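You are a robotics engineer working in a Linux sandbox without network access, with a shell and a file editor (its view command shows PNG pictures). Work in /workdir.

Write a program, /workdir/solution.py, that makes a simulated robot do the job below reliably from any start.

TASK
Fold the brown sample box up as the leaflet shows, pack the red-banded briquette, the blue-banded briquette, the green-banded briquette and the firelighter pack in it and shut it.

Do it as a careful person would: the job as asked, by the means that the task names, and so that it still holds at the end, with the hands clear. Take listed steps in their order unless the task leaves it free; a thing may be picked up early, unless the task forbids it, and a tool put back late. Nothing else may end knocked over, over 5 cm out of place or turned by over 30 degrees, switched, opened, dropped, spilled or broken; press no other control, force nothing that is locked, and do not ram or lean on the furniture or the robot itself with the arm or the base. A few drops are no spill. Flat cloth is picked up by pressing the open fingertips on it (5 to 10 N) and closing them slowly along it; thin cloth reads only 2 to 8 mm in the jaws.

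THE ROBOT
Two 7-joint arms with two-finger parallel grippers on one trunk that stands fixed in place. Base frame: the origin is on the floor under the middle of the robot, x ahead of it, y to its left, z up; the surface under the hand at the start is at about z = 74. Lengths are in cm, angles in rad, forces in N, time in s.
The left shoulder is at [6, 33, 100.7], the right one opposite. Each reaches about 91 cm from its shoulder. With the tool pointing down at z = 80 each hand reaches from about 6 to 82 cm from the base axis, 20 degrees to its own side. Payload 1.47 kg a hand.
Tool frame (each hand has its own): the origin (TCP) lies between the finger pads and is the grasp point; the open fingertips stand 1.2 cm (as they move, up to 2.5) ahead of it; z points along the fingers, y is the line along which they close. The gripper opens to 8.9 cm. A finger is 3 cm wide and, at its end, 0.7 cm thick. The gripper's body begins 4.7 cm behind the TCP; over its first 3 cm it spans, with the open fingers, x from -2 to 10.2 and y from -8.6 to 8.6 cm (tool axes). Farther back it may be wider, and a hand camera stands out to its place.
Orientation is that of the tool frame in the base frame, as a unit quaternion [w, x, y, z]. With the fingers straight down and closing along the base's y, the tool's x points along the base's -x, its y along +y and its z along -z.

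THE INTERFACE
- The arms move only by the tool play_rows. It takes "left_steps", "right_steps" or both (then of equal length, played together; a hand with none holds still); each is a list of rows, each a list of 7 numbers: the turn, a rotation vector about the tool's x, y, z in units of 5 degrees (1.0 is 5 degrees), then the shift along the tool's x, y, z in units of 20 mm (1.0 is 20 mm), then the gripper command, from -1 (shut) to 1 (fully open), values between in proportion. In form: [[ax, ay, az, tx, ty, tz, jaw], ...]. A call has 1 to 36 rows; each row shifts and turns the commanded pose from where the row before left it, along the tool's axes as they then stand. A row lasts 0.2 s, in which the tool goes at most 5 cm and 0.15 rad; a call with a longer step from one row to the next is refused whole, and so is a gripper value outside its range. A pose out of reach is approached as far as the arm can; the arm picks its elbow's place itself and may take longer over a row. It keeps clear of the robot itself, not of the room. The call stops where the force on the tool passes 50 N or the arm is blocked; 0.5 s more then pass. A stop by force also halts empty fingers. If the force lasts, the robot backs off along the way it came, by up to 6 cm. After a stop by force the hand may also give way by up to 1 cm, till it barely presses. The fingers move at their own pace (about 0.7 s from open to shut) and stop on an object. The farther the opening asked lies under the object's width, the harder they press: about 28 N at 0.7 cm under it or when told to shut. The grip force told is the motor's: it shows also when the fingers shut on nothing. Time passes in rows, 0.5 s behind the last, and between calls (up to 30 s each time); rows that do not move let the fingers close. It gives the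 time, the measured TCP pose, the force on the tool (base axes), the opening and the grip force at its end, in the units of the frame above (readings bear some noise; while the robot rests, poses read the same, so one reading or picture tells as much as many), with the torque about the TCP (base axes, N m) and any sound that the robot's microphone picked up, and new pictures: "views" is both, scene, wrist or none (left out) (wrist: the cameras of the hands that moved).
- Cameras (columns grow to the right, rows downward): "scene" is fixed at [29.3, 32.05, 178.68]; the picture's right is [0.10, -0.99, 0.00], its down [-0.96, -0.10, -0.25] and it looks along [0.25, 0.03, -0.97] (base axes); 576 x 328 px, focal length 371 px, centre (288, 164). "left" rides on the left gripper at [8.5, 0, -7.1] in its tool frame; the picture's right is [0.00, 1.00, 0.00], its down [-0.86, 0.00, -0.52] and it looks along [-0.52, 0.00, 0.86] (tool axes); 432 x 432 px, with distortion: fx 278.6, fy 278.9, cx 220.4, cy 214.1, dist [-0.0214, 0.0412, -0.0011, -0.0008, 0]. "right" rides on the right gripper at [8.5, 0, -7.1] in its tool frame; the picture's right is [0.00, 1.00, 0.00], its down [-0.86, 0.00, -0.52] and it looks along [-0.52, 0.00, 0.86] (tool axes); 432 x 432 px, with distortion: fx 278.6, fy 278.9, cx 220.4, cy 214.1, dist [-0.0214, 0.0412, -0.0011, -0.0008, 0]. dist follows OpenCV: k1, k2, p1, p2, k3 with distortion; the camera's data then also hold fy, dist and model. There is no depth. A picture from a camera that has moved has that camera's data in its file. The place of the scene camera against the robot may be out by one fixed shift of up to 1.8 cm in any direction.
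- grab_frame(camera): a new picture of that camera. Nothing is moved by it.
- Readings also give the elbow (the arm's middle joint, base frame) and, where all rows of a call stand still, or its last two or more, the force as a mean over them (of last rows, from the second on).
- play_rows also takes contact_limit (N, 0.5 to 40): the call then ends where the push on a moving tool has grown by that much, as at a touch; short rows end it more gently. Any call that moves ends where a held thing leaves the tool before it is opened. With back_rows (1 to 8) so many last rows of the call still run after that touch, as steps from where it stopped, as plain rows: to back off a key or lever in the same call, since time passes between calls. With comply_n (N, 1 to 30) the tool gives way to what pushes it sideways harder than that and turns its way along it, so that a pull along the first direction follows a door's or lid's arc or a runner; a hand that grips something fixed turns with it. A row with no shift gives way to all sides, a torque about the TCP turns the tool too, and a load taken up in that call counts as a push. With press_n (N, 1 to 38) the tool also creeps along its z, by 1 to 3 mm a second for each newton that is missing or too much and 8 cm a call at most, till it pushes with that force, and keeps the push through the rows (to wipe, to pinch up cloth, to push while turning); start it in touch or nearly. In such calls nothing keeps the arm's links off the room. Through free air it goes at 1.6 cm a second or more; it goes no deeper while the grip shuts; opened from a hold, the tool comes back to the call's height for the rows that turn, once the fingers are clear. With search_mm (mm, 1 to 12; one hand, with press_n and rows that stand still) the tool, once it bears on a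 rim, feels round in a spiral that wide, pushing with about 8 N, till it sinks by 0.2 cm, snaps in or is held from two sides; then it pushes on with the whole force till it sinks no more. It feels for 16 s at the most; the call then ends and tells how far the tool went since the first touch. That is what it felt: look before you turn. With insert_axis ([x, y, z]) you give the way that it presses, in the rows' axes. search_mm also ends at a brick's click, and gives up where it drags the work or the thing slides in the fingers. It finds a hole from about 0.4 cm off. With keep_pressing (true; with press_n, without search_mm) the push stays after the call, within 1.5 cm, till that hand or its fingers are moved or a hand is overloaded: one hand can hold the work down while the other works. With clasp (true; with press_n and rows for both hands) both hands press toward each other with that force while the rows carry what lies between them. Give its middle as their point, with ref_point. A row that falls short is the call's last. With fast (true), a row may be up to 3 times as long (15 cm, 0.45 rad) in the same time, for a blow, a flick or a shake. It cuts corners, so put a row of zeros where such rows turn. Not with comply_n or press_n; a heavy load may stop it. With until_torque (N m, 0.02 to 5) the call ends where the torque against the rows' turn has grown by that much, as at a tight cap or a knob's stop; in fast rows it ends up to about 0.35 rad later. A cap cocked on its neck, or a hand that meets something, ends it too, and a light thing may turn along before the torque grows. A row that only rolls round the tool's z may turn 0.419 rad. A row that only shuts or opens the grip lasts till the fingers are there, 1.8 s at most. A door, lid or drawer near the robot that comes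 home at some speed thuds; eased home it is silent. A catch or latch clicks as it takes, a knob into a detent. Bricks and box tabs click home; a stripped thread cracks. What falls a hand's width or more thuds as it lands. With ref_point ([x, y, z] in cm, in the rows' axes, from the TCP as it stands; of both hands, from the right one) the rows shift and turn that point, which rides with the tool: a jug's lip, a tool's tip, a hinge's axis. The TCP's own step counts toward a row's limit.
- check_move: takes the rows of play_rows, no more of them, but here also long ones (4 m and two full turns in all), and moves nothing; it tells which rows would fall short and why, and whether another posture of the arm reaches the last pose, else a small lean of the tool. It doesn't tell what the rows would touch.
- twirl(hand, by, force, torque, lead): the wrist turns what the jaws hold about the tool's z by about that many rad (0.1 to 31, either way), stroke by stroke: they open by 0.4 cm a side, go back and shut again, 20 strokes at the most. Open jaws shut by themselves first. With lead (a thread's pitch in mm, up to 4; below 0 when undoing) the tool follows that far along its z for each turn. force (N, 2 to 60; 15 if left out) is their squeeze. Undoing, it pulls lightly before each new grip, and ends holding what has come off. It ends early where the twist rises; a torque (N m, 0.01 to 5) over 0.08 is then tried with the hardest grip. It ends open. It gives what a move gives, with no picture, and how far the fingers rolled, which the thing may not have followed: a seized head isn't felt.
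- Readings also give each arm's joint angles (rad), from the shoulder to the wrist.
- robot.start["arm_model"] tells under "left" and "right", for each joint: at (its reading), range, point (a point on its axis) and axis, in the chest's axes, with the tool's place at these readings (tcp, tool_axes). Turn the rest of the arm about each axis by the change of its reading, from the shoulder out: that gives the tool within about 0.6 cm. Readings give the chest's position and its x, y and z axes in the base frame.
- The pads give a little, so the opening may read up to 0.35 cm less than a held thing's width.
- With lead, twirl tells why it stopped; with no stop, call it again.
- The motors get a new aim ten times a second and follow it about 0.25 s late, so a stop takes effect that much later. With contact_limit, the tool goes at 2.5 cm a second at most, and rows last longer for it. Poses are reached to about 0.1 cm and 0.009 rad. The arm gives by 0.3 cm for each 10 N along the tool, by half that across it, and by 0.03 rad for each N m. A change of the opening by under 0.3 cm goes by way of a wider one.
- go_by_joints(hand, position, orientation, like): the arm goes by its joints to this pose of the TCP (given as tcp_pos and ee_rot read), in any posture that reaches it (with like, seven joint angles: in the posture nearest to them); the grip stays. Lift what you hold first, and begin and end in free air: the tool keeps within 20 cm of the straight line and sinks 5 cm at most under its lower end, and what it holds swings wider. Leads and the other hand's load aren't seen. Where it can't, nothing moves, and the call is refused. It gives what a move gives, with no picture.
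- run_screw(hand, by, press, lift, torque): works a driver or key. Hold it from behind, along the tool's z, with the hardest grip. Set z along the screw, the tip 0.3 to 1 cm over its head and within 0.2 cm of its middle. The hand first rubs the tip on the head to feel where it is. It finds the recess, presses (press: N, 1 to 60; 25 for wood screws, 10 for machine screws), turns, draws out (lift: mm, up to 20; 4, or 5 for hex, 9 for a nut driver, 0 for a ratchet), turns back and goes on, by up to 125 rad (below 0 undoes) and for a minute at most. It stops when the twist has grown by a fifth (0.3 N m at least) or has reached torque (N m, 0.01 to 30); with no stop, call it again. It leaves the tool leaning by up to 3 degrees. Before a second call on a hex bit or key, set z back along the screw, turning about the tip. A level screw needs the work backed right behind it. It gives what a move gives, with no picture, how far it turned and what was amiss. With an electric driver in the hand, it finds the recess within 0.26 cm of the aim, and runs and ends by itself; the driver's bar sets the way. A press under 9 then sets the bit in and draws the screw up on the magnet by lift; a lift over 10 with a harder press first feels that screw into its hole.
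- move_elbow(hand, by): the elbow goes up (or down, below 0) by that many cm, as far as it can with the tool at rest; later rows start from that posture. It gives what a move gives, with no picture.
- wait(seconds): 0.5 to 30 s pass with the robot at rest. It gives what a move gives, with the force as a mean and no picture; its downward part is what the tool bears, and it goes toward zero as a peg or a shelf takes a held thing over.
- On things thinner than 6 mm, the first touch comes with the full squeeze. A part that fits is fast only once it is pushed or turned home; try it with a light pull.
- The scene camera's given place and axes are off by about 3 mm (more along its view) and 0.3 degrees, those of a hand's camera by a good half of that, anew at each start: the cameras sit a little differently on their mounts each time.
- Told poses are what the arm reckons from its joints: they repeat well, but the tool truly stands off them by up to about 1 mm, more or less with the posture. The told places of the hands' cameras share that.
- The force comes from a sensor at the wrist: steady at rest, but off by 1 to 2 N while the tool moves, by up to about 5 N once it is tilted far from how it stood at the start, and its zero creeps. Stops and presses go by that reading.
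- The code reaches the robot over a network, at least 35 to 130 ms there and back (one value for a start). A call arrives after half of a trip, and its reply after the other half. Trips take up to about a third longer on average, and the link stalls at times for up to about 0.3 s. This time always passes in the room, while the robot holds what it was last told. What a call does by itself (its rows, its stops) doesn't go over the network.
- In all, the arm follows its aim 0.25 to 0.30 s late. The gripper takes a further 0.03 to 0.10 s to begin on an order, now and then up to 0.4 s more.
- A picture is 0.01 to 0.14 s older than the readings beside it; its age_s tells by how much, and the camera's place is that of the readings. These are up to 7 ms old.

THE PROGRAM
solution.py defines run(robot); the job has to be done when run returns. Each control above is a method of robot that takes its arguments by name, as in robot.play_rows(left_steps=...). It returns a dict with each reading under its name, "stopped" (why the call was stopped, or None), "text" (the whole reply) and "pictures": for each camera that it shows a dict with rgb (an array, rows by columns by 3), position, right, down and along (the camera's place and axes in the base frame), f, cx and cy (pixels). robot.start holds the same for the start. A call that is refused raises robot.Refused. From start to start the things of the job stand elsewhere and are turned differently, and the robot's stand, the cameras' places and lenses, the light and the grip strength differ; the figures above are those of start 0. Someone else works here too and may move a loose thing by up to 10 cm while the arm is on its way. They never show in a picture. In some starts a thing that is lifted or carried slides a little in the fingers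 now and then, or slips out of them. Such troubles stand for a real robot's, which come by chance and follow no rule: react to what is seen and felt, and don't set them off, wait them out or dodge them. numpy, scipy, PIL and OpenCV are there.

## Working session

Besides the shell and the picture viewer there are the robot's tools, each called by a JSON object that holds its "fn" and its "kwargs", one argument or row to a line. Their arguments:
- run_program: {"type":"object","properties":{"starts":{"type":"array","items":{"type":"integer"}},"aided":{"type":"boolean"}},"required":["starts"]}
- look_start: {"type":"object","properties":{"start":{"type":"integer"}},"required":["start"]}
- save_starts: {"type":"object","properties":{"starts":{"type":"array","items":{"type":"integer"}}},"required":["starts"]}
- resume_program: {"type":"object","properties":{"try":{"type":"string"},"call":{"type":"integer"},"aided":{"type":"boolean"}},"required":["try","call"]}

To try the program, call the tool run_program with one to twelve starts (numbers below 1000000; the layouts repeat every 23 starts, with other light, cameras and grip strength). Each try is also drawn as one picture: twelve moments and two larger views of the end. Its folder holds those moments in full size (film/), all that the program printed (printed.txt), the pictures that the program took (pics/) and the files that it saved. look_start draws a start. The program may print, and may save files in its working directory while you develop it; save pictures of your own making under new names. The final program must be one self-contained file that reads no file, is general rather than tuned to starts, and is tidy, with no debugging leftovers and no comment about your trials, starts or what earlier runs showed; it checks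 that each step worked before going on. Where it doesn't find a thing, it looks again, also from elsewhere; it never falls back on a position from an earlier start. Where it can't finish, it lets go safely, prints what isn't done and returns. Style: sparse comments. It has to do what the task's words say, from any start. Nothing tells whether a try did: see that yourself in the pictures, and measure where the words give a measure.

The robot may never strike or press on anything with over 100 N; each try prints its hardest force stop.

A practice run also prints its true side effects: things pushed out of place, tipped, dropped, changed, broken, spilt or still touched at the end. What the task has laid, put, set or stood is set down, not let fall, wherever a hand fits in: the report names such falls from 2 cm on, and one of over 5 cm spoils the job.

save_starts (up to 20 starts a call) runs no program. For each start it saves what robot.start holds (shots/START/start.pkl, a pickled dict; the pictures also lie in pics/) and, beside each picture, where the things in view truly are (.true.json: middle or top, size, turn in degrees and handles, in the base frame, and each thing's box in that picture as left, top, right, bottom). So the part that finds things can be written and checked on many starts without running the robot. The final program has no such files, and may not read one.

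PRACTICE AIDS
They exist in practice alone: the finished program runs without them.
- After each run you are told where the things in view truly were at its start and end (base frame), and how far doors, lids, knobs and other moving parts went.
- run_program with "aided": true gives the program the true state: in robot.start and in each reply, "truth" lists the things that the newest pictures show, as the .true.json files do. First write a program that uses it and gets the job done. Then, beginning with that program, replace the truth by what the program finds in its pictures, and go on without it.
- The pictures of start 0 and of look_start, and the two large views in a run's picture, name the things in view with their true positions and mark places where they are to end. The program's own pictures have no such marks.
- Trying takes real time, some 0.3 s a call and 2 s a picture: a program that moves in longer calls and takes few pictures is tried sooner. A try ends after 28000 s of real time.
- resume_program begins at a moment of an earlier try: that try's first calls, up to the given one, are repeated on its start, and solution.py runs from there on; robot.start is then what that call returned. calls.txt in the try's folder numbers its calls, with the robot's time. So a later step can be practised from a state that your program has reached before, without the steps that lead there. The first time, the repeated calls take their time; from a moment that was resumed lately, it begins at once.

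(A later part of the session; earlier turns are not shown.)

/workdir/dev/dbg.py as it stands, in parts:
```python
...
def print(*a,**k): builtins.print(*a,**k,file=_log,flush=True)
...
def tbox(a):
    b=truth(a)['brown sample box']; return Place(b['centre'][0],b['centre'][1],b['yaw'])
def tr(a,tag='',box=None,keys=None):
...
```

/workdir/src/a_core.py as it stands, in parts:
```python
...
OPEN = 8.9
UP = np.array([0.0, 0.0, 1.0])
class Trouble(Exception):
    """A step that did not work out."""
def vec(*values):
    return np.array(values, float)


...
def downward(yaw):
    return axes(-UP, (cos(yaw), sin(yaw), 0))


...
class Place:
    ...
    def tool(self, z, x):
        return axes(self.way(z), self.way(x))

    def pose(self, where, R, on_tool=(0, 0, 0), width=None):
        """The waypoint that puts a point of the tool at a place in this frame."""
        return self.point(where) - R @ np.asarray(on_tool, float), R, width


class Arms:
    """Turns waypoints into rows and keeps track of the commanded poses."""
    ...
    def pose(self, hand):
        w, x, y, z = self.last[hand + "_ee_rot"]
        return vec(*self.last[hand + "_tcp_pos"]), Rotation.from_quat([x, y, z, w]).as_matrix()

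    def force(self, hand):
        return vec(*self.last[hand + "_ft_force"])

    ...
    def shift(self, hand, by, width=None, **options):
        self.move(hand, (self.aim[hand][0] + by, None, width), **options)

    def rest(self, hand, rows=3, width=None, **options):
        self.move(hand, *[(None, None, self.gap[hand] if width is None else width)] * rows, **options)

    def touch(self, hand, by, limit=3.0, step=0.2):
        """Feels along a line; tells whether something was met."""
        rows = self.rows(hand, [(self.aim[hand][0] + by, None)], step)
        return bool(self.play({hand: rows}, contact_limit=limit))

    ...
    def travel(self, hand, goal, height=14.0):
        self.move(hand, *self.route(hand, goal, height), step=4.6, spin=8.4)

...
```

```bash
cd /workdir && cat src/a_core.py && cat dev/dbg.py && cat dev/e7.py && cat dev/b.sh dev/log.sh
```

```text
import cv2
import numpy as np
from scipy import ndimage, optimize
from scipy.spatial.transform import Rotation

HANDS = ("left", "right")
SHOULDER = {"left": np.array([6.0, 33.0]), "right": np.array([6.0, -33.0])}
TABLE = 74.0
OPEN = 8.9
UP = np.array([0.0, 0.0, 1.0])


class Trouble(Exception):
    """A step that did not work out."""


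def vec(*values):
    return np.array(values, float)


def unit(v):
    v = np.asarray(v, float)
    return v / np.linalg.norm(v)


def sin(deg):
    return np.sin(np.radians(deg))


def cos(deg):
    return np.cos(np.radians(deg))


def wrap(deg, period=360.0):
    return (deg + period / 2) % period - period / 2


def heading(v):
    return float(np.degrees(np.arctan2(v[1], v[0])))


def turn(axis, deg):
    return Rotation.from_rotvec(unit(axis) * np.radians(deg)).as_matrix()


def axes(z, x):
    """Tool axes with the fingers along z and the camera side toward x."""
    z = unit(z)
    x = unit(np.asarray(x, float) - z * np.dot(x, z))
    return np.column_stack([x, np.cross(z, x), z])


def downward(yaw):
    return axes(-UP, (cos(yaw), sin(yaw), 0))


def tip_reach(width):
    """How far the fingertips stand ahead of the TCP at this opening."""
    return np.sqrt(5.5 ** 2 - (width / 2 - 0.85) ** 2) - 2.98


class Place:
    """A level frame on the table: u across, v along, z up from the table top."""

    def __init__(self, x, y, yaw):
        self.origin, self.yaw, self.R = vec(x, y, TABLE), float(yaw), turn(UP, yaw)

    def point(self, *p):
        return self.origin + self.R @ np.ravel(p)

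    def way(self, *d):
        return self.R @ np.ravel(d)

    def local(self, p):
        return (np.asarray(p) - self.origin) @ self.R

    def tool(self, z, x):
        return axes(self.way(z), self.way(x))

    def pose(self, where, R, on_tool=(0, 0, 0), width=None):
        """The waypoint that puts a point of the tool at a place in this frame."""
        return self.point(where) - R @ np.asarray(on_tool, float), R, width


class Arms:
    """Turns waypoints into rows and keeps track of the commanded poses."""

    def __init__(self, robot):
        self.robot, self.last, self.heard = robot, robot.start, ""
        self.aim = {h: self.pose(h) for h in HANDS}
        self.gap = {h: float(np.clip(self.width(h), 0, OPEN)) for h in HANDS}

    def pose(self, hand):
        w, x, y, z = self.last[hand + "_ee_rot"]
        return vec(*self.last[hand + "_tcp_pos"]), Rotation.from_quat([x, y, z, w]).as_matrix()

    def force(self, hand):
        return vec(*self.last[hand + "_ft_force"])

    def width(self, hand):
        return float(self.last[hand + "_grip_width"])

    def rows(self, hand, way, step=4.0, spin=8.0):
        p, R = self.aim[hand]
        gap, rows = self.gap[hand], []
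        for point in way:
            P = p if point[0] is None else np.asarray(point[0], float)
            Q = R if point[1] is None else point[1]
            goal = gap if len(point) < 3 or point[2] is None else point[2]
            twist = np.degrees(Rotation.from_matrix(R.T @ Q).as_rotvec())
            n = int(np.ceil(max(np.linalg.norm(P - p) / step, np.linalg.norm(twist) / spin,
                                abs(goal - gap) / 2.5, 1) - 1e-6))
            dR = Rotation.from_rotvec(np.radians(twist) / n).as_matrix()
            for i in range(1, n + 1):
                jaw = np.clip((gap + (goal - gap) * i / n) / OPEN * 2 - 1, -1, 1)
                rows.append([float(a) for a in (*twist / n / 5, *R.T @ (P - p) / n / 2, jaw)])
                R = R @ dR
            p, gap = P, goal
        return rows

    def play(self, rows, **options):
        """Plays rows for one or both hands; returns why they were stopped, or None."""
        n = max(map(len, rows.values()))
        rows = {h: r + [[0.0] * 6 + r[-1][6:]] * (n - len(r)) for h, r in rows.items()}
        for i in range(0, n, 36):
            part = {h: r[i:i + 36] for h, r in rows.items()}
            self.note(self.robot.play_rows(**{h + "_steps": r for h, r in part.items()}, **options))
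            stopped = self.last["stopped"]
            for hand, steps in part.items():
                p, R = self.aim[hand]
                for row in steps:
                    p = p + R @ vec(*row[3:6]) * 2
                    R = R @ Rotation.from_rotvec(np.radians(row[:3]) * 5).as_matrix()
                self.gap[hand] = (steps[-1][6] + 1) / 2 * OPEN
                miss = np.linalg.norm(p - self.pose(hand)[0])
                if not stopped and "press_n" not in options and miss > 0.7 + 0.09 * np.linalg.norm(self.force(hand)):
                    stopped = f"the {hand} hand fell {miss:.1f} cm short"
                self.aim[hand] = self.pose(hand) if stopped or "press_n" in options else (p, R)
            if stopped:
                return stopped
        return None

    def note(self, reply):
        self.last = reply
        self.heard += reply["text"]

    def move(self, hand, *way, step=4.0, spin=8.0, **options):
        stopped = self.play({hand: self.rows(hand, way, step, spin)}, **options)
        if stopped:
            raise Trouble(stopped)

    def shift(self, hand, by, width=None, **options):
        self.move(hand, (self.aim[hand][0] + by, None, width), **options)

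    def rest(self, hand, rows=3, width=None, **options):
        self.move(hand, *[(None, None, self.gap[hand] if width is None else width)] * rows, **options)

    def touch(self, hand, by, limit=3.0, step=0.2):
        """Feels along a line; tells whether something was met."""
        rows = self.rows(hand, [(self.aim[hand][0] + by, None)], step)
        return bool(self.play({hand: rows}, contact_limit=limit))

    def route(self, hand, goal, height):
        """Up, across and down to a pose, rolling the way that the wrist allows."""
        (p, R), (P, Q) = self.aim[hand], goal[:2]

        def split(position, axes_):
            lean = Rotation.align_vectors([axes_[:, 2]], [-UP])[0]
            bearing = heading(position[:2] - 20 * axes_[:2, 2] - SHOULDER[hand])
            return lean.as_rotvec(), bearing + wrap(heading(lean.inv().apply(axes_[:, 0])) - bearing)

        (lean0, yaw0), (lean1, yaw1) = split(p, R), split(P, Q)
        z = TABLE + height
        start, end = vec(p[0], p[1], max(p[2], z)), vec(P[0], P[1], max(P[2], z))
        n = int(np.ceil(max(np.linalg.norm(end - start) / 4.5, np.hypot(
            yaw1 - yaw0, np.degrees(np.linalg.norm(lean1 - lean0))) / 7.8, 1)))
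        way = [(start, R)] if p[2] < z - 0.1 else []
        for t in np.arange(1, n + 1) / n:
            lean = Rotation.from_rotvec(lean0 + (lean1 - lean0) * t).as_matrix()
            way.append((start + (end - start) * t, lean @ downward(yaw0 + (yaw1 - yaw0) * t)))
        way[-1] = (end, Q, goal[2] if len(goal) > 2 else None)
        return way + ([(P, Q)] if P[2] < z - 0.1 else [])

    def travel(self, hand, goal, height=14.0):
        self.move(hand, *self.route(hand, goal, height), step=4.6, spin=8.4)

    def travel_both(self, left, right, height=14.0):
        goals = {"left": left, "right": right}
        stopped = self.play({h: self.rows(h, self.route(h, goals[h], height), 4.6, 8.4) for h in HANDS})
        if stopped:
            raise Trouble(stopped)

    def picture(self, camera):
        self.note(self.robot.grab_frame(camera=camera))
        return self.last["pictures"][camera]

import builtins
_log=open('log.txt','w')
np.set_printoptions(precision=2, suppress=True, linewidth=200)
def print(*a,**k): builtins.print(*a,**k,file=_log,flush=True)
SH={'right side':'RS','left side':'LS','right front ear':'RFE','left front ear':'LFE','right back ear':'RBE','left back ear':'LBE','front wall':'FW','wall top':'WT','inner wall':'IW','back wall':'BW','lid':'LID','lid flap':'FLAP','left lid wing':'LW','right lid wing':'RW'}
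def truth(a): return {t['name']:t for t in a.last.get('truth',[])}
def tbox(a):
    b=truth(a)['brown sample box']; return Place(b['centre'][0],b['centre'][1],b['yaw'])
def tr(a,tag='',box=None,keys=None):
    T=truth(a); o=[]; b=T.get('brown sample box')
    if b: o.append(f"box({b['centre'][0]},{b['centre'][1]},{b['yaw']:.0f}"+(f" tilt{b['tilt']}" if b['tilt'] else '')+')')
    for k,v in SH.items():
        t=T.get('brown sample box '+k)
        if t and (abs(t['now'])>=1.5 if keys is None else v in keys.split()): o.append(f"{v}={t['now']:.0f}")
    for h in HANDS:
        f=a.force(h)
        if np.linalg.norm(f)>.8: o.append(h[0]+'F'+str(np.round(f@box.R if box else f,1)))
    snd=[l for l in a.last['text'].split('\n') if 'sound' in l or 'heard' in l or 'click' in l]
    print(f"{a.last['clock']:.0f}s",tag,' '.join(o),*snd)

def press(a,hand,box,u,v,force,cam):
    R=box.tool((0,0,-1),cam)
    a.travel(hand,box.pose((u,v,1.2),R,(0,0,1.2),OPEN))
    if not a.touch(hand,-1.6*UP): raise Trouble('no card')
    p0=a.pose(hand)[0]
    a.rest(hand,6,press_n=force,keep_pressing=True)
    d=a.pose(hand)[0]-p0
    return Place(box.origin[0]+d[0],box.origin[1]+d[1],box.yaw)

def drag(a,hand,box,goal,force=8):
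    p,R=a.pose(hand); loc=box.local(p)
    a.aim[hand]=(p,R)
    Q=turn(UP,goal.yaw-box.yaw)@R
    a.move(hand,(goal.point(loc),Q),step=1.5,spin=3,press_n=force)
    p2,R2=a.pose(hand)
    yaw=box.yaw+heading(R2[:,0])-heading(R[:,0])
    o=p2-turn(UP,yaw)@loc
    return Place(o[0],o[1],yaw)

def side(a,box,s):
    hand='right' if s>0 else 'left'; al=25
    R=box.tool((-s*sin(al),0,-cos(al)),(-s,0,0)); corner=(1.5,0,2.45); v=-6.4
    down=vec(-sin(al),-cos(al))
    def at(t,extra=0):
        r,n=vec(cos(t),sin(t)),vec(sin(t),-cos(t))
        q=vec(10.15,.15)+4.92*r+.15*n
        q=q+(0.9*down if t<90-al else -1.0*r)+vec(extra,0)
        return box.pose((s*q[0],v,q[1]),R,corner,0)
    a.travel(hand,at(0,0.6)); tr(a,'ready',box)
    for ts in ([(0,-.1),(5,-.25),(10,-.3),(15,-.3),(20,-.3)],[(t,-.3) for t in range(25,61,5)],[(t,-.2) for t in range(67,111,7)],[(t,-.2) for t in (117,124,130,135,135,135)]):
        a.move(hand,*[at(*t) for t in ts],step=.7); tr(a,f'side {ts[-1][0]}',box)
    a.move(hand,at(120),at(105),(at(105)[0]+box.way(s*2.5,0,3),R),step=1.5); tr(a,'free',box)

def ear(a,box,s,e,sg=70,top=155):
    hand='right' if s>0 else 'left'
    ax=vec(s*cos(sg),0,sin(sg)); n=vec(-s*sin(sg),0,cos(sg)); o=vec(0,e,0)
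    R=box.tool(-ax,o); h=vec(s*10.15,e*7.07,.15)+2.0*ax
    def at(t,r=3.8,up=0):
        d=o*cos(t)+n*sin(t); m=o*sin(t)-n*cos(t)
        sup=1.5*abs(sin(t))+1.0*abs(cos(t))+.15
        return box.pose(h+r*d+sup*m+up*ax,R,(0,0,2.45),0)
    a.travel(hand,at(-15,up=5),10); a.move(hand,at(-15),step=2)
    for ts in (range(0,91,10),list(range(100,top,10))+[top]*3):
        a.move(hand,*[at(t) for t in ts],step=1); tr(a,f'ear {ts[-1]}',box)
    a.move(hand,at(top-25),at(top-50),at(top-60,up=5),step=1.5); tr(a,'free',box)

def run(robot):
    a=Arms(robot); box=tbox(a); tr(a)
    a.travel('right',(vec(42,-12,92),downward(90),0))
    box=press(a,'left',box,-3,1.5,8,(-1,0,0)); tr(a,'pressed',box)
    box=drag(a,'left',box,Place(43.3,14.3,-90)); tr(a,'dragged',box); print(box.origin,box.yaw)
    a.rest('left',6,press_n=15,keep_pressing=True); tr(a,'hold',box)
    side(a,box,1)
    a.shift('left',3*UP); tr(a,'off',box)
    a.travel('left',(vec(42,36,90),downward(-90),0))
    box=press(a,'right',box,3,1.5,15,(1,0,0)); tr(a,'pressed',box); print(box.origin,box.yaw)
    side(a,box,-1)
    a.picture('scene')
    for e in (-1,1): ear(a,box,-1,e)
    a.picture('scene')
#!/bin/bash
cd /workdir; cat src/a_core.py dev/dbg.py "$@" > solution.py; python3 -m py_compile solution.py; date
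#!/bin/bash
cd /workdir; d=$(ls -d runs/* | sort -t/ -k2 -n | tail -1); echo $d; date; cut -c1-220 $d/log.txt; tail -3 $d/printed.txt 2>/dev/null | cut -c1-300
```

```bash
cd /workdir && cat dev/cam.py dev/mont.py && ls runs && ls runs/014_start0 && cat runs/014_start0/log.txt && cat runs/014_start0/calls.txt && cat shots/0/pics/*scene*.true.json | head -150
```

```text
import numpy as np, cv2, json
def load(path):
    c=json.load(open(path[:-4]+'.json')); c['rgb']=cv2.imread(path)[:,:,::-1].copy(); return c
def proj(c,P):
    P=np.asarray(P,float); d=P-np.array(c['position']); z=d@np.array(c['along']); x=d@np.array(c['right'])/z; y=d@np.array(c['down'])/z
    if 'dist' in c:
        k1,k2,p1,p2,k3=c['dist']; r=x*x+y*y; g=1+k1*r+k2*r*r+k3*r**3
        x,y=x*g+2*p1*x*y+p2*(r+2*x*x), y*g+p1*(r+2*y*y)+2*p2*x*y
    return np.stack([c['f']*x+c['cx'],c.get('fy',c['f'])*y+c['cy']],-1)
def rect(c,o,a,b,ra,rb,s,grid=1,gain=1):
    A,Bb=np.meshgrid(np.arange(ra[0],ra[1],1/s),np.arange(rb[0],rb[1],1/s))
    uv=proj(c,np.array(o)+A[...,None]*np.array(a)+Bb[...,None]*np.array(b)).astype(np.float32)
    im=cv2.remap(c['rgb'],uv[...,0]-.5,uv[...,1]-.5,cv2.INTER_CUBIC)
    im=np.clip(im*float(gain),0,255).astype(np.uint8)
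    if grid:
        ov=im.copy()
        for t in range(int(np.ceil(ra[0])),int(ra[1])+1,grid):
            X=int((t-ra[0])*s); cv2.line(ov,(X,0),(X,im.shape[0]),(255,255,0) if t%5==0 else (0,255,255),1)
        for t in range(int(np.ceil(rb[0])),int(rb[1])+1,grid):
            Y=int((t-rb[0])*s); cv2.line(ov,(0,Y),(im.shape[1],Y),(255,255,0) if t%5==0 else (0,255,255),1)
        im=cv2.addWeighted(im,.75,ov,.25,0)
        for t in range(int(np.ceil(ra[0]/5))*5,int(ra[1])+1,5): cv2.putText(im,str(t),(int((t-ra[0])*s),12),0,.5,(255,0,0),1)
        for t in range(int(np.ceil(rb[0]/5))*5,int(rb[1])+1,5): cv2.putText(im,str(t),(0,int((t-rb[0])*s)),0,.5,(255,0,0),1)
    return im
import sys
from PIL import Image
# mont.py out cols scale [rot] files...
out,cols,sc=sys.argv[1],int(sys.argv[2]),float(sys.argv[3]); f=sys.argv[4:]; rot=0
if f[0]=='rot': rot=180; f=f[1:]
ims=[Image.open(a).convert('RGB') for a in f]
ims=[(i.rotate(rot) if 'scene' not in a else i).resize((int(i.width*sc),int(i.height*sc)),Image.LANCZOS) for i,a in zip(ims,f)]
w=max(i.width for i in ims);h=max(i.height for i in ims)
W=Image.new('RGB',(w*cols,h*((len(ims)+cols-1)//cols)))
for k,i in enumerate(ims): W.paste(i,((k%cols)*w,(k//cols)*h))
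W.save(out)
003_start0
004_start0
005_start0
006_start0
007_start0
008_start0
009_start0
010_start0
011_start0
012_start0
013_start0
014_start0
calls.txt
film
film.png
log.txt
pics
printed.txt
solution.py
0s  box(54.4,17.7,-95)
12s pressed box(54.4,17.7,-95) lF[-0.9 -0.7  5.9]
14s dragged box(48.0,15.2,-91) lF[-0.9  3.3  7.3]
[43.65 14.43 74.  ] -90.13895556436945
16s hold box(48.0,15.2,-91) lF[-2.7  1.5 14.5]
18s ready box(48.0,15.2,-91) lF[-2.3  1.4 14.6]
20s side 20 box(48.0,15.2,-91) lF[-2.8  1.8 14.2]
22s side 60 box(48.0,15.2,-91) lF[-2.5  1.8 14. ]
24s side 109 box(48.0,15.2,-91) lF[-2.4  1.7 14.2]
26s side 135 box(48.0,15.2,-91) lF[-2.6  1.5 14.7]
28s free box(48.0,15.2,-91) lF[-2.6  1.3 15. ]
1 3.6 s play_rows
2 8.2 s play_rows
3 10.2 s play_rows
4 12.0 s play_rows
5 14.2 s play_rows
6 16.1 s play_rows
7 18.1 s play_rows
8 19.8 s play_rows
9 22.0 s play_rows
10 24.0 s play_rows
11 25.8 s play_rows
12 27.6 s play_rows
13 28.4 s play_rows
{"time_s": 0.0, "things": [{"name": "brown sample box", "centre": [54.4, 17.7, 74.1], "size": [20.3, 14.8, 0.3], "yaw": -95.0, "tilt": 0, "foot_top_z": [74.0, 74.3], "box": [307, 142, 385, 205]}, {"name": "red-banded briquette", "centre": [46.5, 36.4, 75.7], "size": [9.5, 3.5, 3.5], "yaw": -24.0, "tilt": 0, "foot_top_z": [74.0, 77.5], "box": [266, 176, 292, 209]}, {"name": "brown sample box inside", "top": [54.5, 17.6, 74.3], "size": [17.6, 11.1], "yaw": -95.0}, {"name": "blue-banded briquette", "centre": [53.5, 46.6, 75.7], "size": [9.5, 3.5, 3.5], "yaw": -35.0, "tilt": 0, "foot_top_z": [74.0, 77.5], "box": [231, 149, 261, 180]}, {"name": "green-banded briquette", "centre": [66.3, 36.1, 75.7], "size": [9.5, 3.5, 3.5], "yaw": -9.0, "tilt": 0, "foot_top_z": [74.0, 77.5], "box": [277, 109, 297, 142]}, {"name": "firelighter pack", "centre":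 [70.2, 46.2, 75.3], "size": [9.0, 3.6, 2.6], "yaw": -40.0, "tilt": 0, "foot_top_z": [74.0, 76.6], "box": [239, 96, 270, 126]}, {"name": "brown sample box right front ear", "centre": [43.3, 6.0, 74.1], "handles": [[41.1, 6.6, 74.1]], "moves": "turns", "axis": [0.09, 1.0, 0.0], "pivot": [46.2, 5.7, 74.1], "now": -0.0, "shut_open": [90.0, 0.0], "box": [377, 204, 395, 227]}, {"name": "brown sample box right side", "centre": [53.2, 5.1, 74.1], "moves": "turns", "axis": [-1.0, 0.09, 0.0], "pivot": [53.5, 7.5, 74.1], "now": 0.0, "shut_open": [90.0, 0.0], "box": [379, 156, 402, 207]}, {"name": "brown sample box front wall", "centre": [44.5, 18.5, 74.1], "moves": "turns", "axis": [0.09, 1.0, 0.0], "pivot": [47.0, 18.3, 74.1], "now": -0.0, "shut_open": [90.0, 0.0], "box": [304, 191, 379, 223]}, {"name": "brown sample box wall top", "centre": [41.7, 18.8, 74.1], "moves": "turns", "axis": [0.09, 1.0, 0.0], "pivot": [42.1, 18.8, 74.1], "now": -0.0, "shut_open": [90.0, 0.0], "box": [305, 209, 375, 224]}, {"name": "brown sample box inner wall", "centre": [39.0, 19.0, 74.1], "handles": [[37.4, 19.2, 74.1]], "moves": "turns", "axis": [0.09, 1.0, 0.0], "pivot": [41.4, 18.8, 74.1], "now": -0.0, "shut_open": [90.0, 0.0], "box": [303, 211, 375, 241]}, {"name": "brown sample box right back ear", "centre": [63.0, 4.2, 74.1], "handles": [[65.1, 4.5, 74.1]], "moves": "turns", "axis": [-0.09, -1.0, 0.0], "pivot": [60.3, 4.4, 74.1], "now": 0.0, "shut_open": [90.0, 0.0], "box": [386, 138, 403, 159]}, {"name": "brown sample box back wall", "centre": [64.2, 16.8, 74.1], "moves": "turns", "axis": [-0.09, -1.0, 0.0], "pivot": [61.7, 17.0, 74.1], "now": -0.0, "shut_open": [90.0, 0.0], "box": [316, 127, 387, 155]}, {"name": "brown sample box left front ear", "centre": [45.5, 31.1, 74.1], "handles": [[43.2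, 30.3, 74.1]], "moves": "turns", "axis": [0.09, 1.0, 0.0], "pivot": [48.5, 30.9, 74.1], "now": -0.0, "shut_open": [90.0, 0.0], "box": [289, 187, 306, 211]}, {"name": "brown sample box right lid wing", "centre": [72.8, 4.4, 74.1], "handles": [[73.8, 2.9, 74.1]], "moves": "turns", "axis": [-1.0, 0.09, 0.0], "pivot": [72.7, 6.3, 74.1], "now": 0.0, "shut_open": [90.0, 0.0], "box": [386, 98, 404, 137]}, {"name": "brown sample box left side", "centre": [55.5, 30.2, 74.1], "moves": "turns", "axis": [1.0, -0.09, 0.0], "pivot": [55.3, 27.8, 74.1], "now": 0.0, "shut_open": [90.0, 0.0], "box": [291, 140, 316, 190]}]}
```

View /workdir/runs/014_start0/film.png

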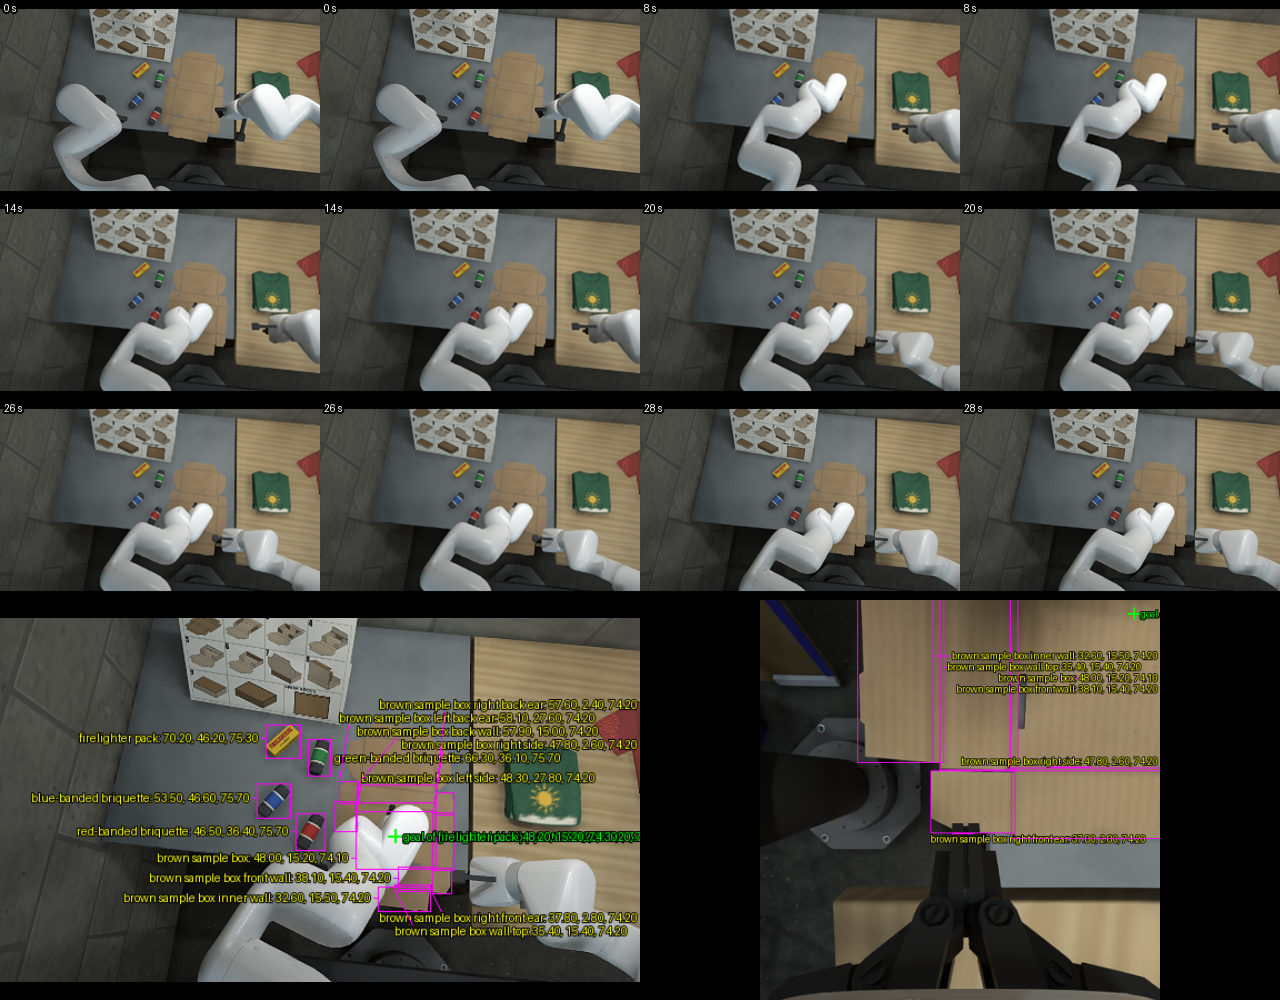

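```bash
cd /workdir && ls start0/pics && ls /workdir/*.png /workdir/dev /tmp/*.png 2>/dev/null | head -80
```

```text
000_left.json
000_left.png
000_right.json
000_right.png
000_scene.json
000_scene.png
/workdir/dev:
b.sh
cam.py
dbg.py
e1.py
e2.py
e3.py
e4.py
e5.py
e6.py
e7.py
log.sh
mont.py
xlib.py
```

```bash
cd /workdir && find . -name "*.png" -not -path "./shots/*" -not -path "./runs/*" | head -30; ls runs/003_start0/pics runs/004_start0/pics runs/005_start0/pics | head -60
```

```text
./tmp/a.png
./tmp/c.png
./tmp/b.png
./start0/pics/000_scene.png
./start0/pics/000_left.png
./start0/pics/000_right.png
runs/003_start0/pics:
000_left.json
000_left.png
000_right.json
000_right.png
000_scene.json
000_scene.png
001_left.json
001_left.png
002_left.json
002_left.png
003_left.json
003_left.png
004_left.json
004_left.png
006_left.json
006_left.png
008_right.json
008_right.png
010_right.json
010_right.png
011_right.json
011_right.png
011_scene.json
011_scene.png

runs/004_start0/pics:
000_left.json
000_left.png
000_right.json
000_right.png
000_scene.json
000_scene.png
004_right.json
004_right.png
007_right.json
007_right.png
010_right.json
010_right.png
012_right.json
012_right.png
014_right.json
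014_right.png

runs/005_start0/pics:
000_left.json
000_left.png
000_right.json
000_right.png
000_scene.json
000_scene.png
027_scene.json
027_scene.png
```

```bash
cd /workdir && python3 dev/mont.py tmp/a.png 2 1.5 rot runs/003_start0/pics/001_left.png runs/003_start0/pics/002_left.png runs/003_start0/pics/003_left.png runs/003_start0/pics/004_left.png
```

```text
(no output)
```

View /workdir/tmp/a.png

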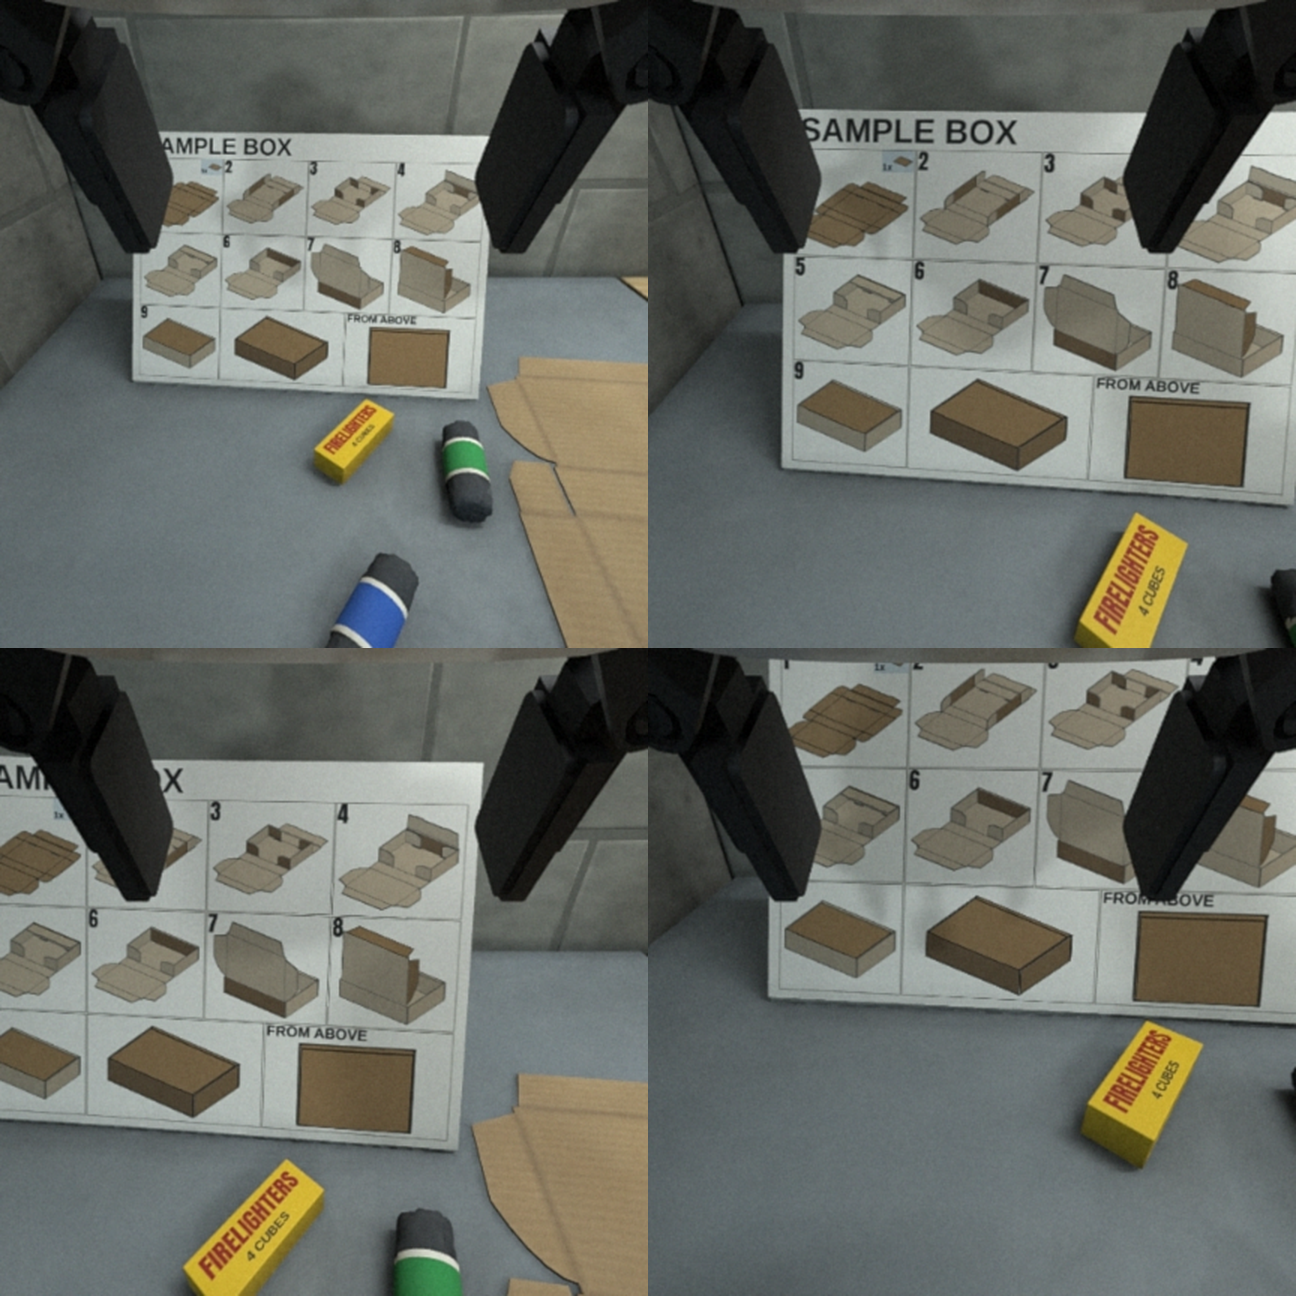

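```bash
cd /workdir && python3 - <<'E'
import re
s=open('src/a_core.py').read()
s=s.replace('''                if not stopped and "press_n" not in options and miss > 0.7 + 0.09 * np.linalg.norm(self.force(hand)):
                    stopped = f"the {hand} hand fell {miss:.1f} cm short"
                self.aim[hand] = self.pose(hand) if stopped or "press_n" in options else (p, R)
''','''                load = np.linalg.norm(self.force(hand))
                if not stopped and "press_n" not in options and miss > 1.8 + 0.09 * load:
                    stopped = f"the {hand} hand fell {miss:.1f} cm short"
                adrift = stopped or "press_n" in options or (miss > 0.25 and load < 2)
                self.aim[hand] = self.pose(hand) if adrift else (p, R)
''')
open('src/a_core.py','w').write(s)
E
cat > dev/e8.py <<'E'

def press(a,hand,box,u,v,force,cam):
    R=box.tool((0,0,-1),cam)
    a.travel(hand,box.pose((u,v,1.2),R,(0,0,1.2),OPEN))
    if not a.touch(hand,-1.6*UP): raise Trouble('no card')
    a.rest(hand,6,press_n=force,keep_pressing=True)

def run(robot):
    a=Arms(robot); box=tbox(a); tr(a)
    a.travel('right',(vec(42,-12,92),downward(90),0))
    press(a,'left',box,-3,1.5,8,(-1,0,0)); tr(a,'pressed',box)
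    for F,step,d in ((8,.3,(-2,0,0)),(8,.6,(-3,0,0)),(8,.6,(0,-3,0)),(15,.6,(-3,0,0)),(15,.6,(3,0,0)),(15,1.2,(-4,0,0)),(15,1.2,(4,0,0)),(15,1.2,(0,3,0)),(25,1.2,(-4,0,0)),(25,1.2,(4,0,0)),(4,.6,(-3,0,0))):
        a.rest('left',5,press_n=F,keep_pressing=True)
        p0=a.pose('left')[0]; b0=tbox(a)
        a.shift('left',vec(*d),step=step,press_n=F,keep_pressing=True)
        print(F,step,d,'hand',a.pose('left')[0]-p0,'box',tbox(a).origin-b0.origin,tbox(a).yaw-b0.yaw,a.force('left'),a.pose('left')[0][2])
    a.shift('left',3*UP); tr(a,'off',box); print(a.pose('left')[0],a.aim['left'][0])
E
dev/b.sh dev/e8.py
```

```text
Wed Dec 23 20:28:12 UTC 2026
```

{"fn": "run_program", "kwargs": {
  "starts": [0],
  "aided": true
}}

```text
start 0: the program crashed; ended at 32 s after 16 calls; force stops 0; side effects: sample box is still touched; picture: runs/015_start0/film.png
truly, at the start (base frame, cm): brown sample box middle [54.4, 17.7, 74.1], turned -95.0 degrees; red-banded briquette middle [46.5, 36.4, 75.7], turned -24.0 degrees; brown sample box inside top [54.5, 17.6, 74.3], turned -95.0 degrees; blue-banded briquette middle [53.5, 46.6, 75.7], turned -35.0 degrees; green-banded briquette middle [66.3, 36.1, 75.7], turned -9.0 degrees; firelighter pack middle [70.2, 46.2, 75.3], turned -40.0 degrees; brown sample box right front ear middle [43.3, 6.0, 74.1], turned to -0.0 degrees (shut 90.0, open 0.0); brown sample box right side middle [53.2, 5.1, 74.1], turned to 0.0 degrees (shut 90.0, open 0.0); brown sample box front wall middle [44.5, 18.5, 74.1], turned to -0.0 degrees (shut 90.0, open 0.0); brown sample box wall top middle [41.7, 18.8, 74.1], turned to -0.0 degrees (shut 90.0, open 0.0); brown sample box inner wall middle [39.0, 19.0, 74.1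], turned to -0.0 degrees (shut 90.0, open 0.0); brown sample box right back ear middle [63.0, 4.2, 74.1], turned to 0.0 degrees (shut 90.0, open 0.0); brown sample box back wall middle [64.2, 16.8, 74.1], turned to -0.0 degrees (shut 90.0, open 0.0); brown sample box left front ear middle [45.5, 31.1, 74.1], turned to -0.0 degrees (shut 90.0, open 0.0); brown sample box right lid wing middle [72.8, 4.4, 74.1], turned to 0.0 degrees (shut 90.0, open 0.0); brown sample box left side middle [55.5, 30.2, 74.1], turned to 0.0 degrees (shut 90.0, open 0.0)
truly, at the end (base frame, cm): brown sample box middle [50.7, 14.8, 74.1], turned -94.0 degrees; red-banded briquette middle [46.5, 36.4, 75.7], turned -24.0 degrees; blue-banded briquette middle [53.5, 46.6, 75.7], turned -35.0 degrees; green-banded briquette middle [66.3, 36.1, 75.7], turned -9.0 degrees; firelighter pack middle [70.2, 46.2, 75.3], turned -40.0 degrees; brown sample box front wall middle [40.8, 15.5, 74.2], turned to 0.1 degrees (shut 90.0, open 0.0); brown sample box left side middle [51.6, 27.3, 74.2], turned to 0.2 degrees (shut 90.0, open 0.0); brown sample box back wall middle [60.5, 14.1, 74.1], turned to -0.0 degrees (shut 90.0, open 0.0); brown sample box wall top middle [38.0, 15.7, 74.2], turned to -0.0 degrees (shut 90.0, open 0.0); brown sample box left front ear middle [41.6, 28.0, 74.2], turned to 0.0 degrees (shut 90.0, open 0.0); brown sample box inner wall middle [35.3, 15.9, 74.2], turned to -0.0 degrees (shut 90.0, open 0.0); brown sample box left back ear middle [61.4, 26.6, 74.2], turned to 0.1 degrees (shut 90.0, open 0.0); brown sample box right side middle [49.8, 2.2, 74.2], turned to 0.2 degrees (shut 90.0, open 0.0); brown sample box right front ear middle [39.8, 2.9, 74.2],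 turned to 0.0 degrees (shut 90.0, open 0.0); brown sample box right back ear middle [59.6, 1.5, 74.2], turned to 0.3 degrees (shut 90.0, open 0.0); brown sample box lid middle [69.9, 13.4, 74.1], turned to 0.0 degrees (shut 90.0, open 0.0)
truly, parts that move: brown sample box right front ear turns from 90 (shut) to 0 (open) degrees: -0 at the start, -0 to -0 on the way, 0 at the end; brown sample box right side turns from 90 (shut) to 0 (open) degrees: 0 at the start, 0 to 0.2 on the way, 0.2 at the end; brown sample box front wall turns from 90 (shut) to 0 (open) degrees: -0 at the start, -0 to 0.1 on the way, 0.1 at the end; brown sample box wall top turns from 90 (shut) to 0 (open) degrees: -0 at the start, -0 to -0 on the way, -0 at the end; brown sample box inner wall turns from 90 (shut) to 0 (open) degrees: -0 at the start, -0 to -0 on the way, -0 at the end; brown sample box right back ear turns from 90 (shut) to 0 (open) degrees: 0 at the start, 0 to 0.3 on the way, 0.3 at the end; brown sample box back wall turns from 90 (shut) to 0 (open) degrees: -0 at the start, -0 to -0 on the way, -0 at the end; brown sample box left front ear turns from 90 (shut) to 0 (open) degrees: -0 at the start, -0 to -0 on the way, 0 at the end
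Traceback (most recent call last):
  File "solution.py", line 232, in run
    a.shift('left',vec(*d),step=step,press_n=F,keep_pressing=True)
    ~~~~~~~^^^^^^^^^^^^^^^^^^^^^^^^^^^^^^^^^^^^^^^^^^^^^^^^^^^^^^^
  File "solution.py", line 155, in shift
    self.move(hand, (self.aim[hand][0] + by, None, width), **options)
    ~~~~~~~~~^^^^^^^^^^^^^^^^^^^^^^^^^^^^^^^^^^^^^^^^^^^^^^^^^^^^^^^^
  File "solution.py", line 152, in move
    raise Trouble(stopped)
<run_path>.Trouble: stopped in row 4 (left hand): the held thing left the tool; the commanded pose is now the measured one
```

```bash
cd /workdir && dev/log.sh
```

```text
runs/015_start0
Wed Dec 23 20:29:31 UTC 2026
0s  box(54.4,17.7,-95)
12s pressed box(54.4,17.7,-95) lF[-1.  -1.4  7.9]
8 0.3 (-2, 0, 0) hand [-1.67 -0.02 -0.04] box [-0.9 -0.1  0. ] 0.0 [2.7 0.6 7.1] 75.45
8 0.6 (-3, 0, 0) hand [-2.96  0.05  0.  ] box [-1.8 -0.1  0. ] 0.0 [ 3.  -0.4  6.4] 75.43
8 0.6 (0, -3, 0) hand [-0.3  -2.92 -0.11] box [-0.2 -2.4  0. ] 1.0 [0.4 3.1 6.4] 75.31
15 0.6 (-3, 0, 0) hand [-2.41 -0.17  0.11] box [-1.1 -0.2  0. ] 0.0 [ 4.8  1.2 14.3] 75.35
15 0.6 (3, 0, 0) hand [ 2.09 -0.17  0.03] box [ 1.  -0.1  0. ] 0.0 [-6.2  0.1 13.9] 75.38
  File "solution.py", line 152, in move
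    raise Trouble(stopped)
<run_path>.Trouble: stopped in row 4 (left hand): the held thing left the tool; the commanded pose is now the measured one
```

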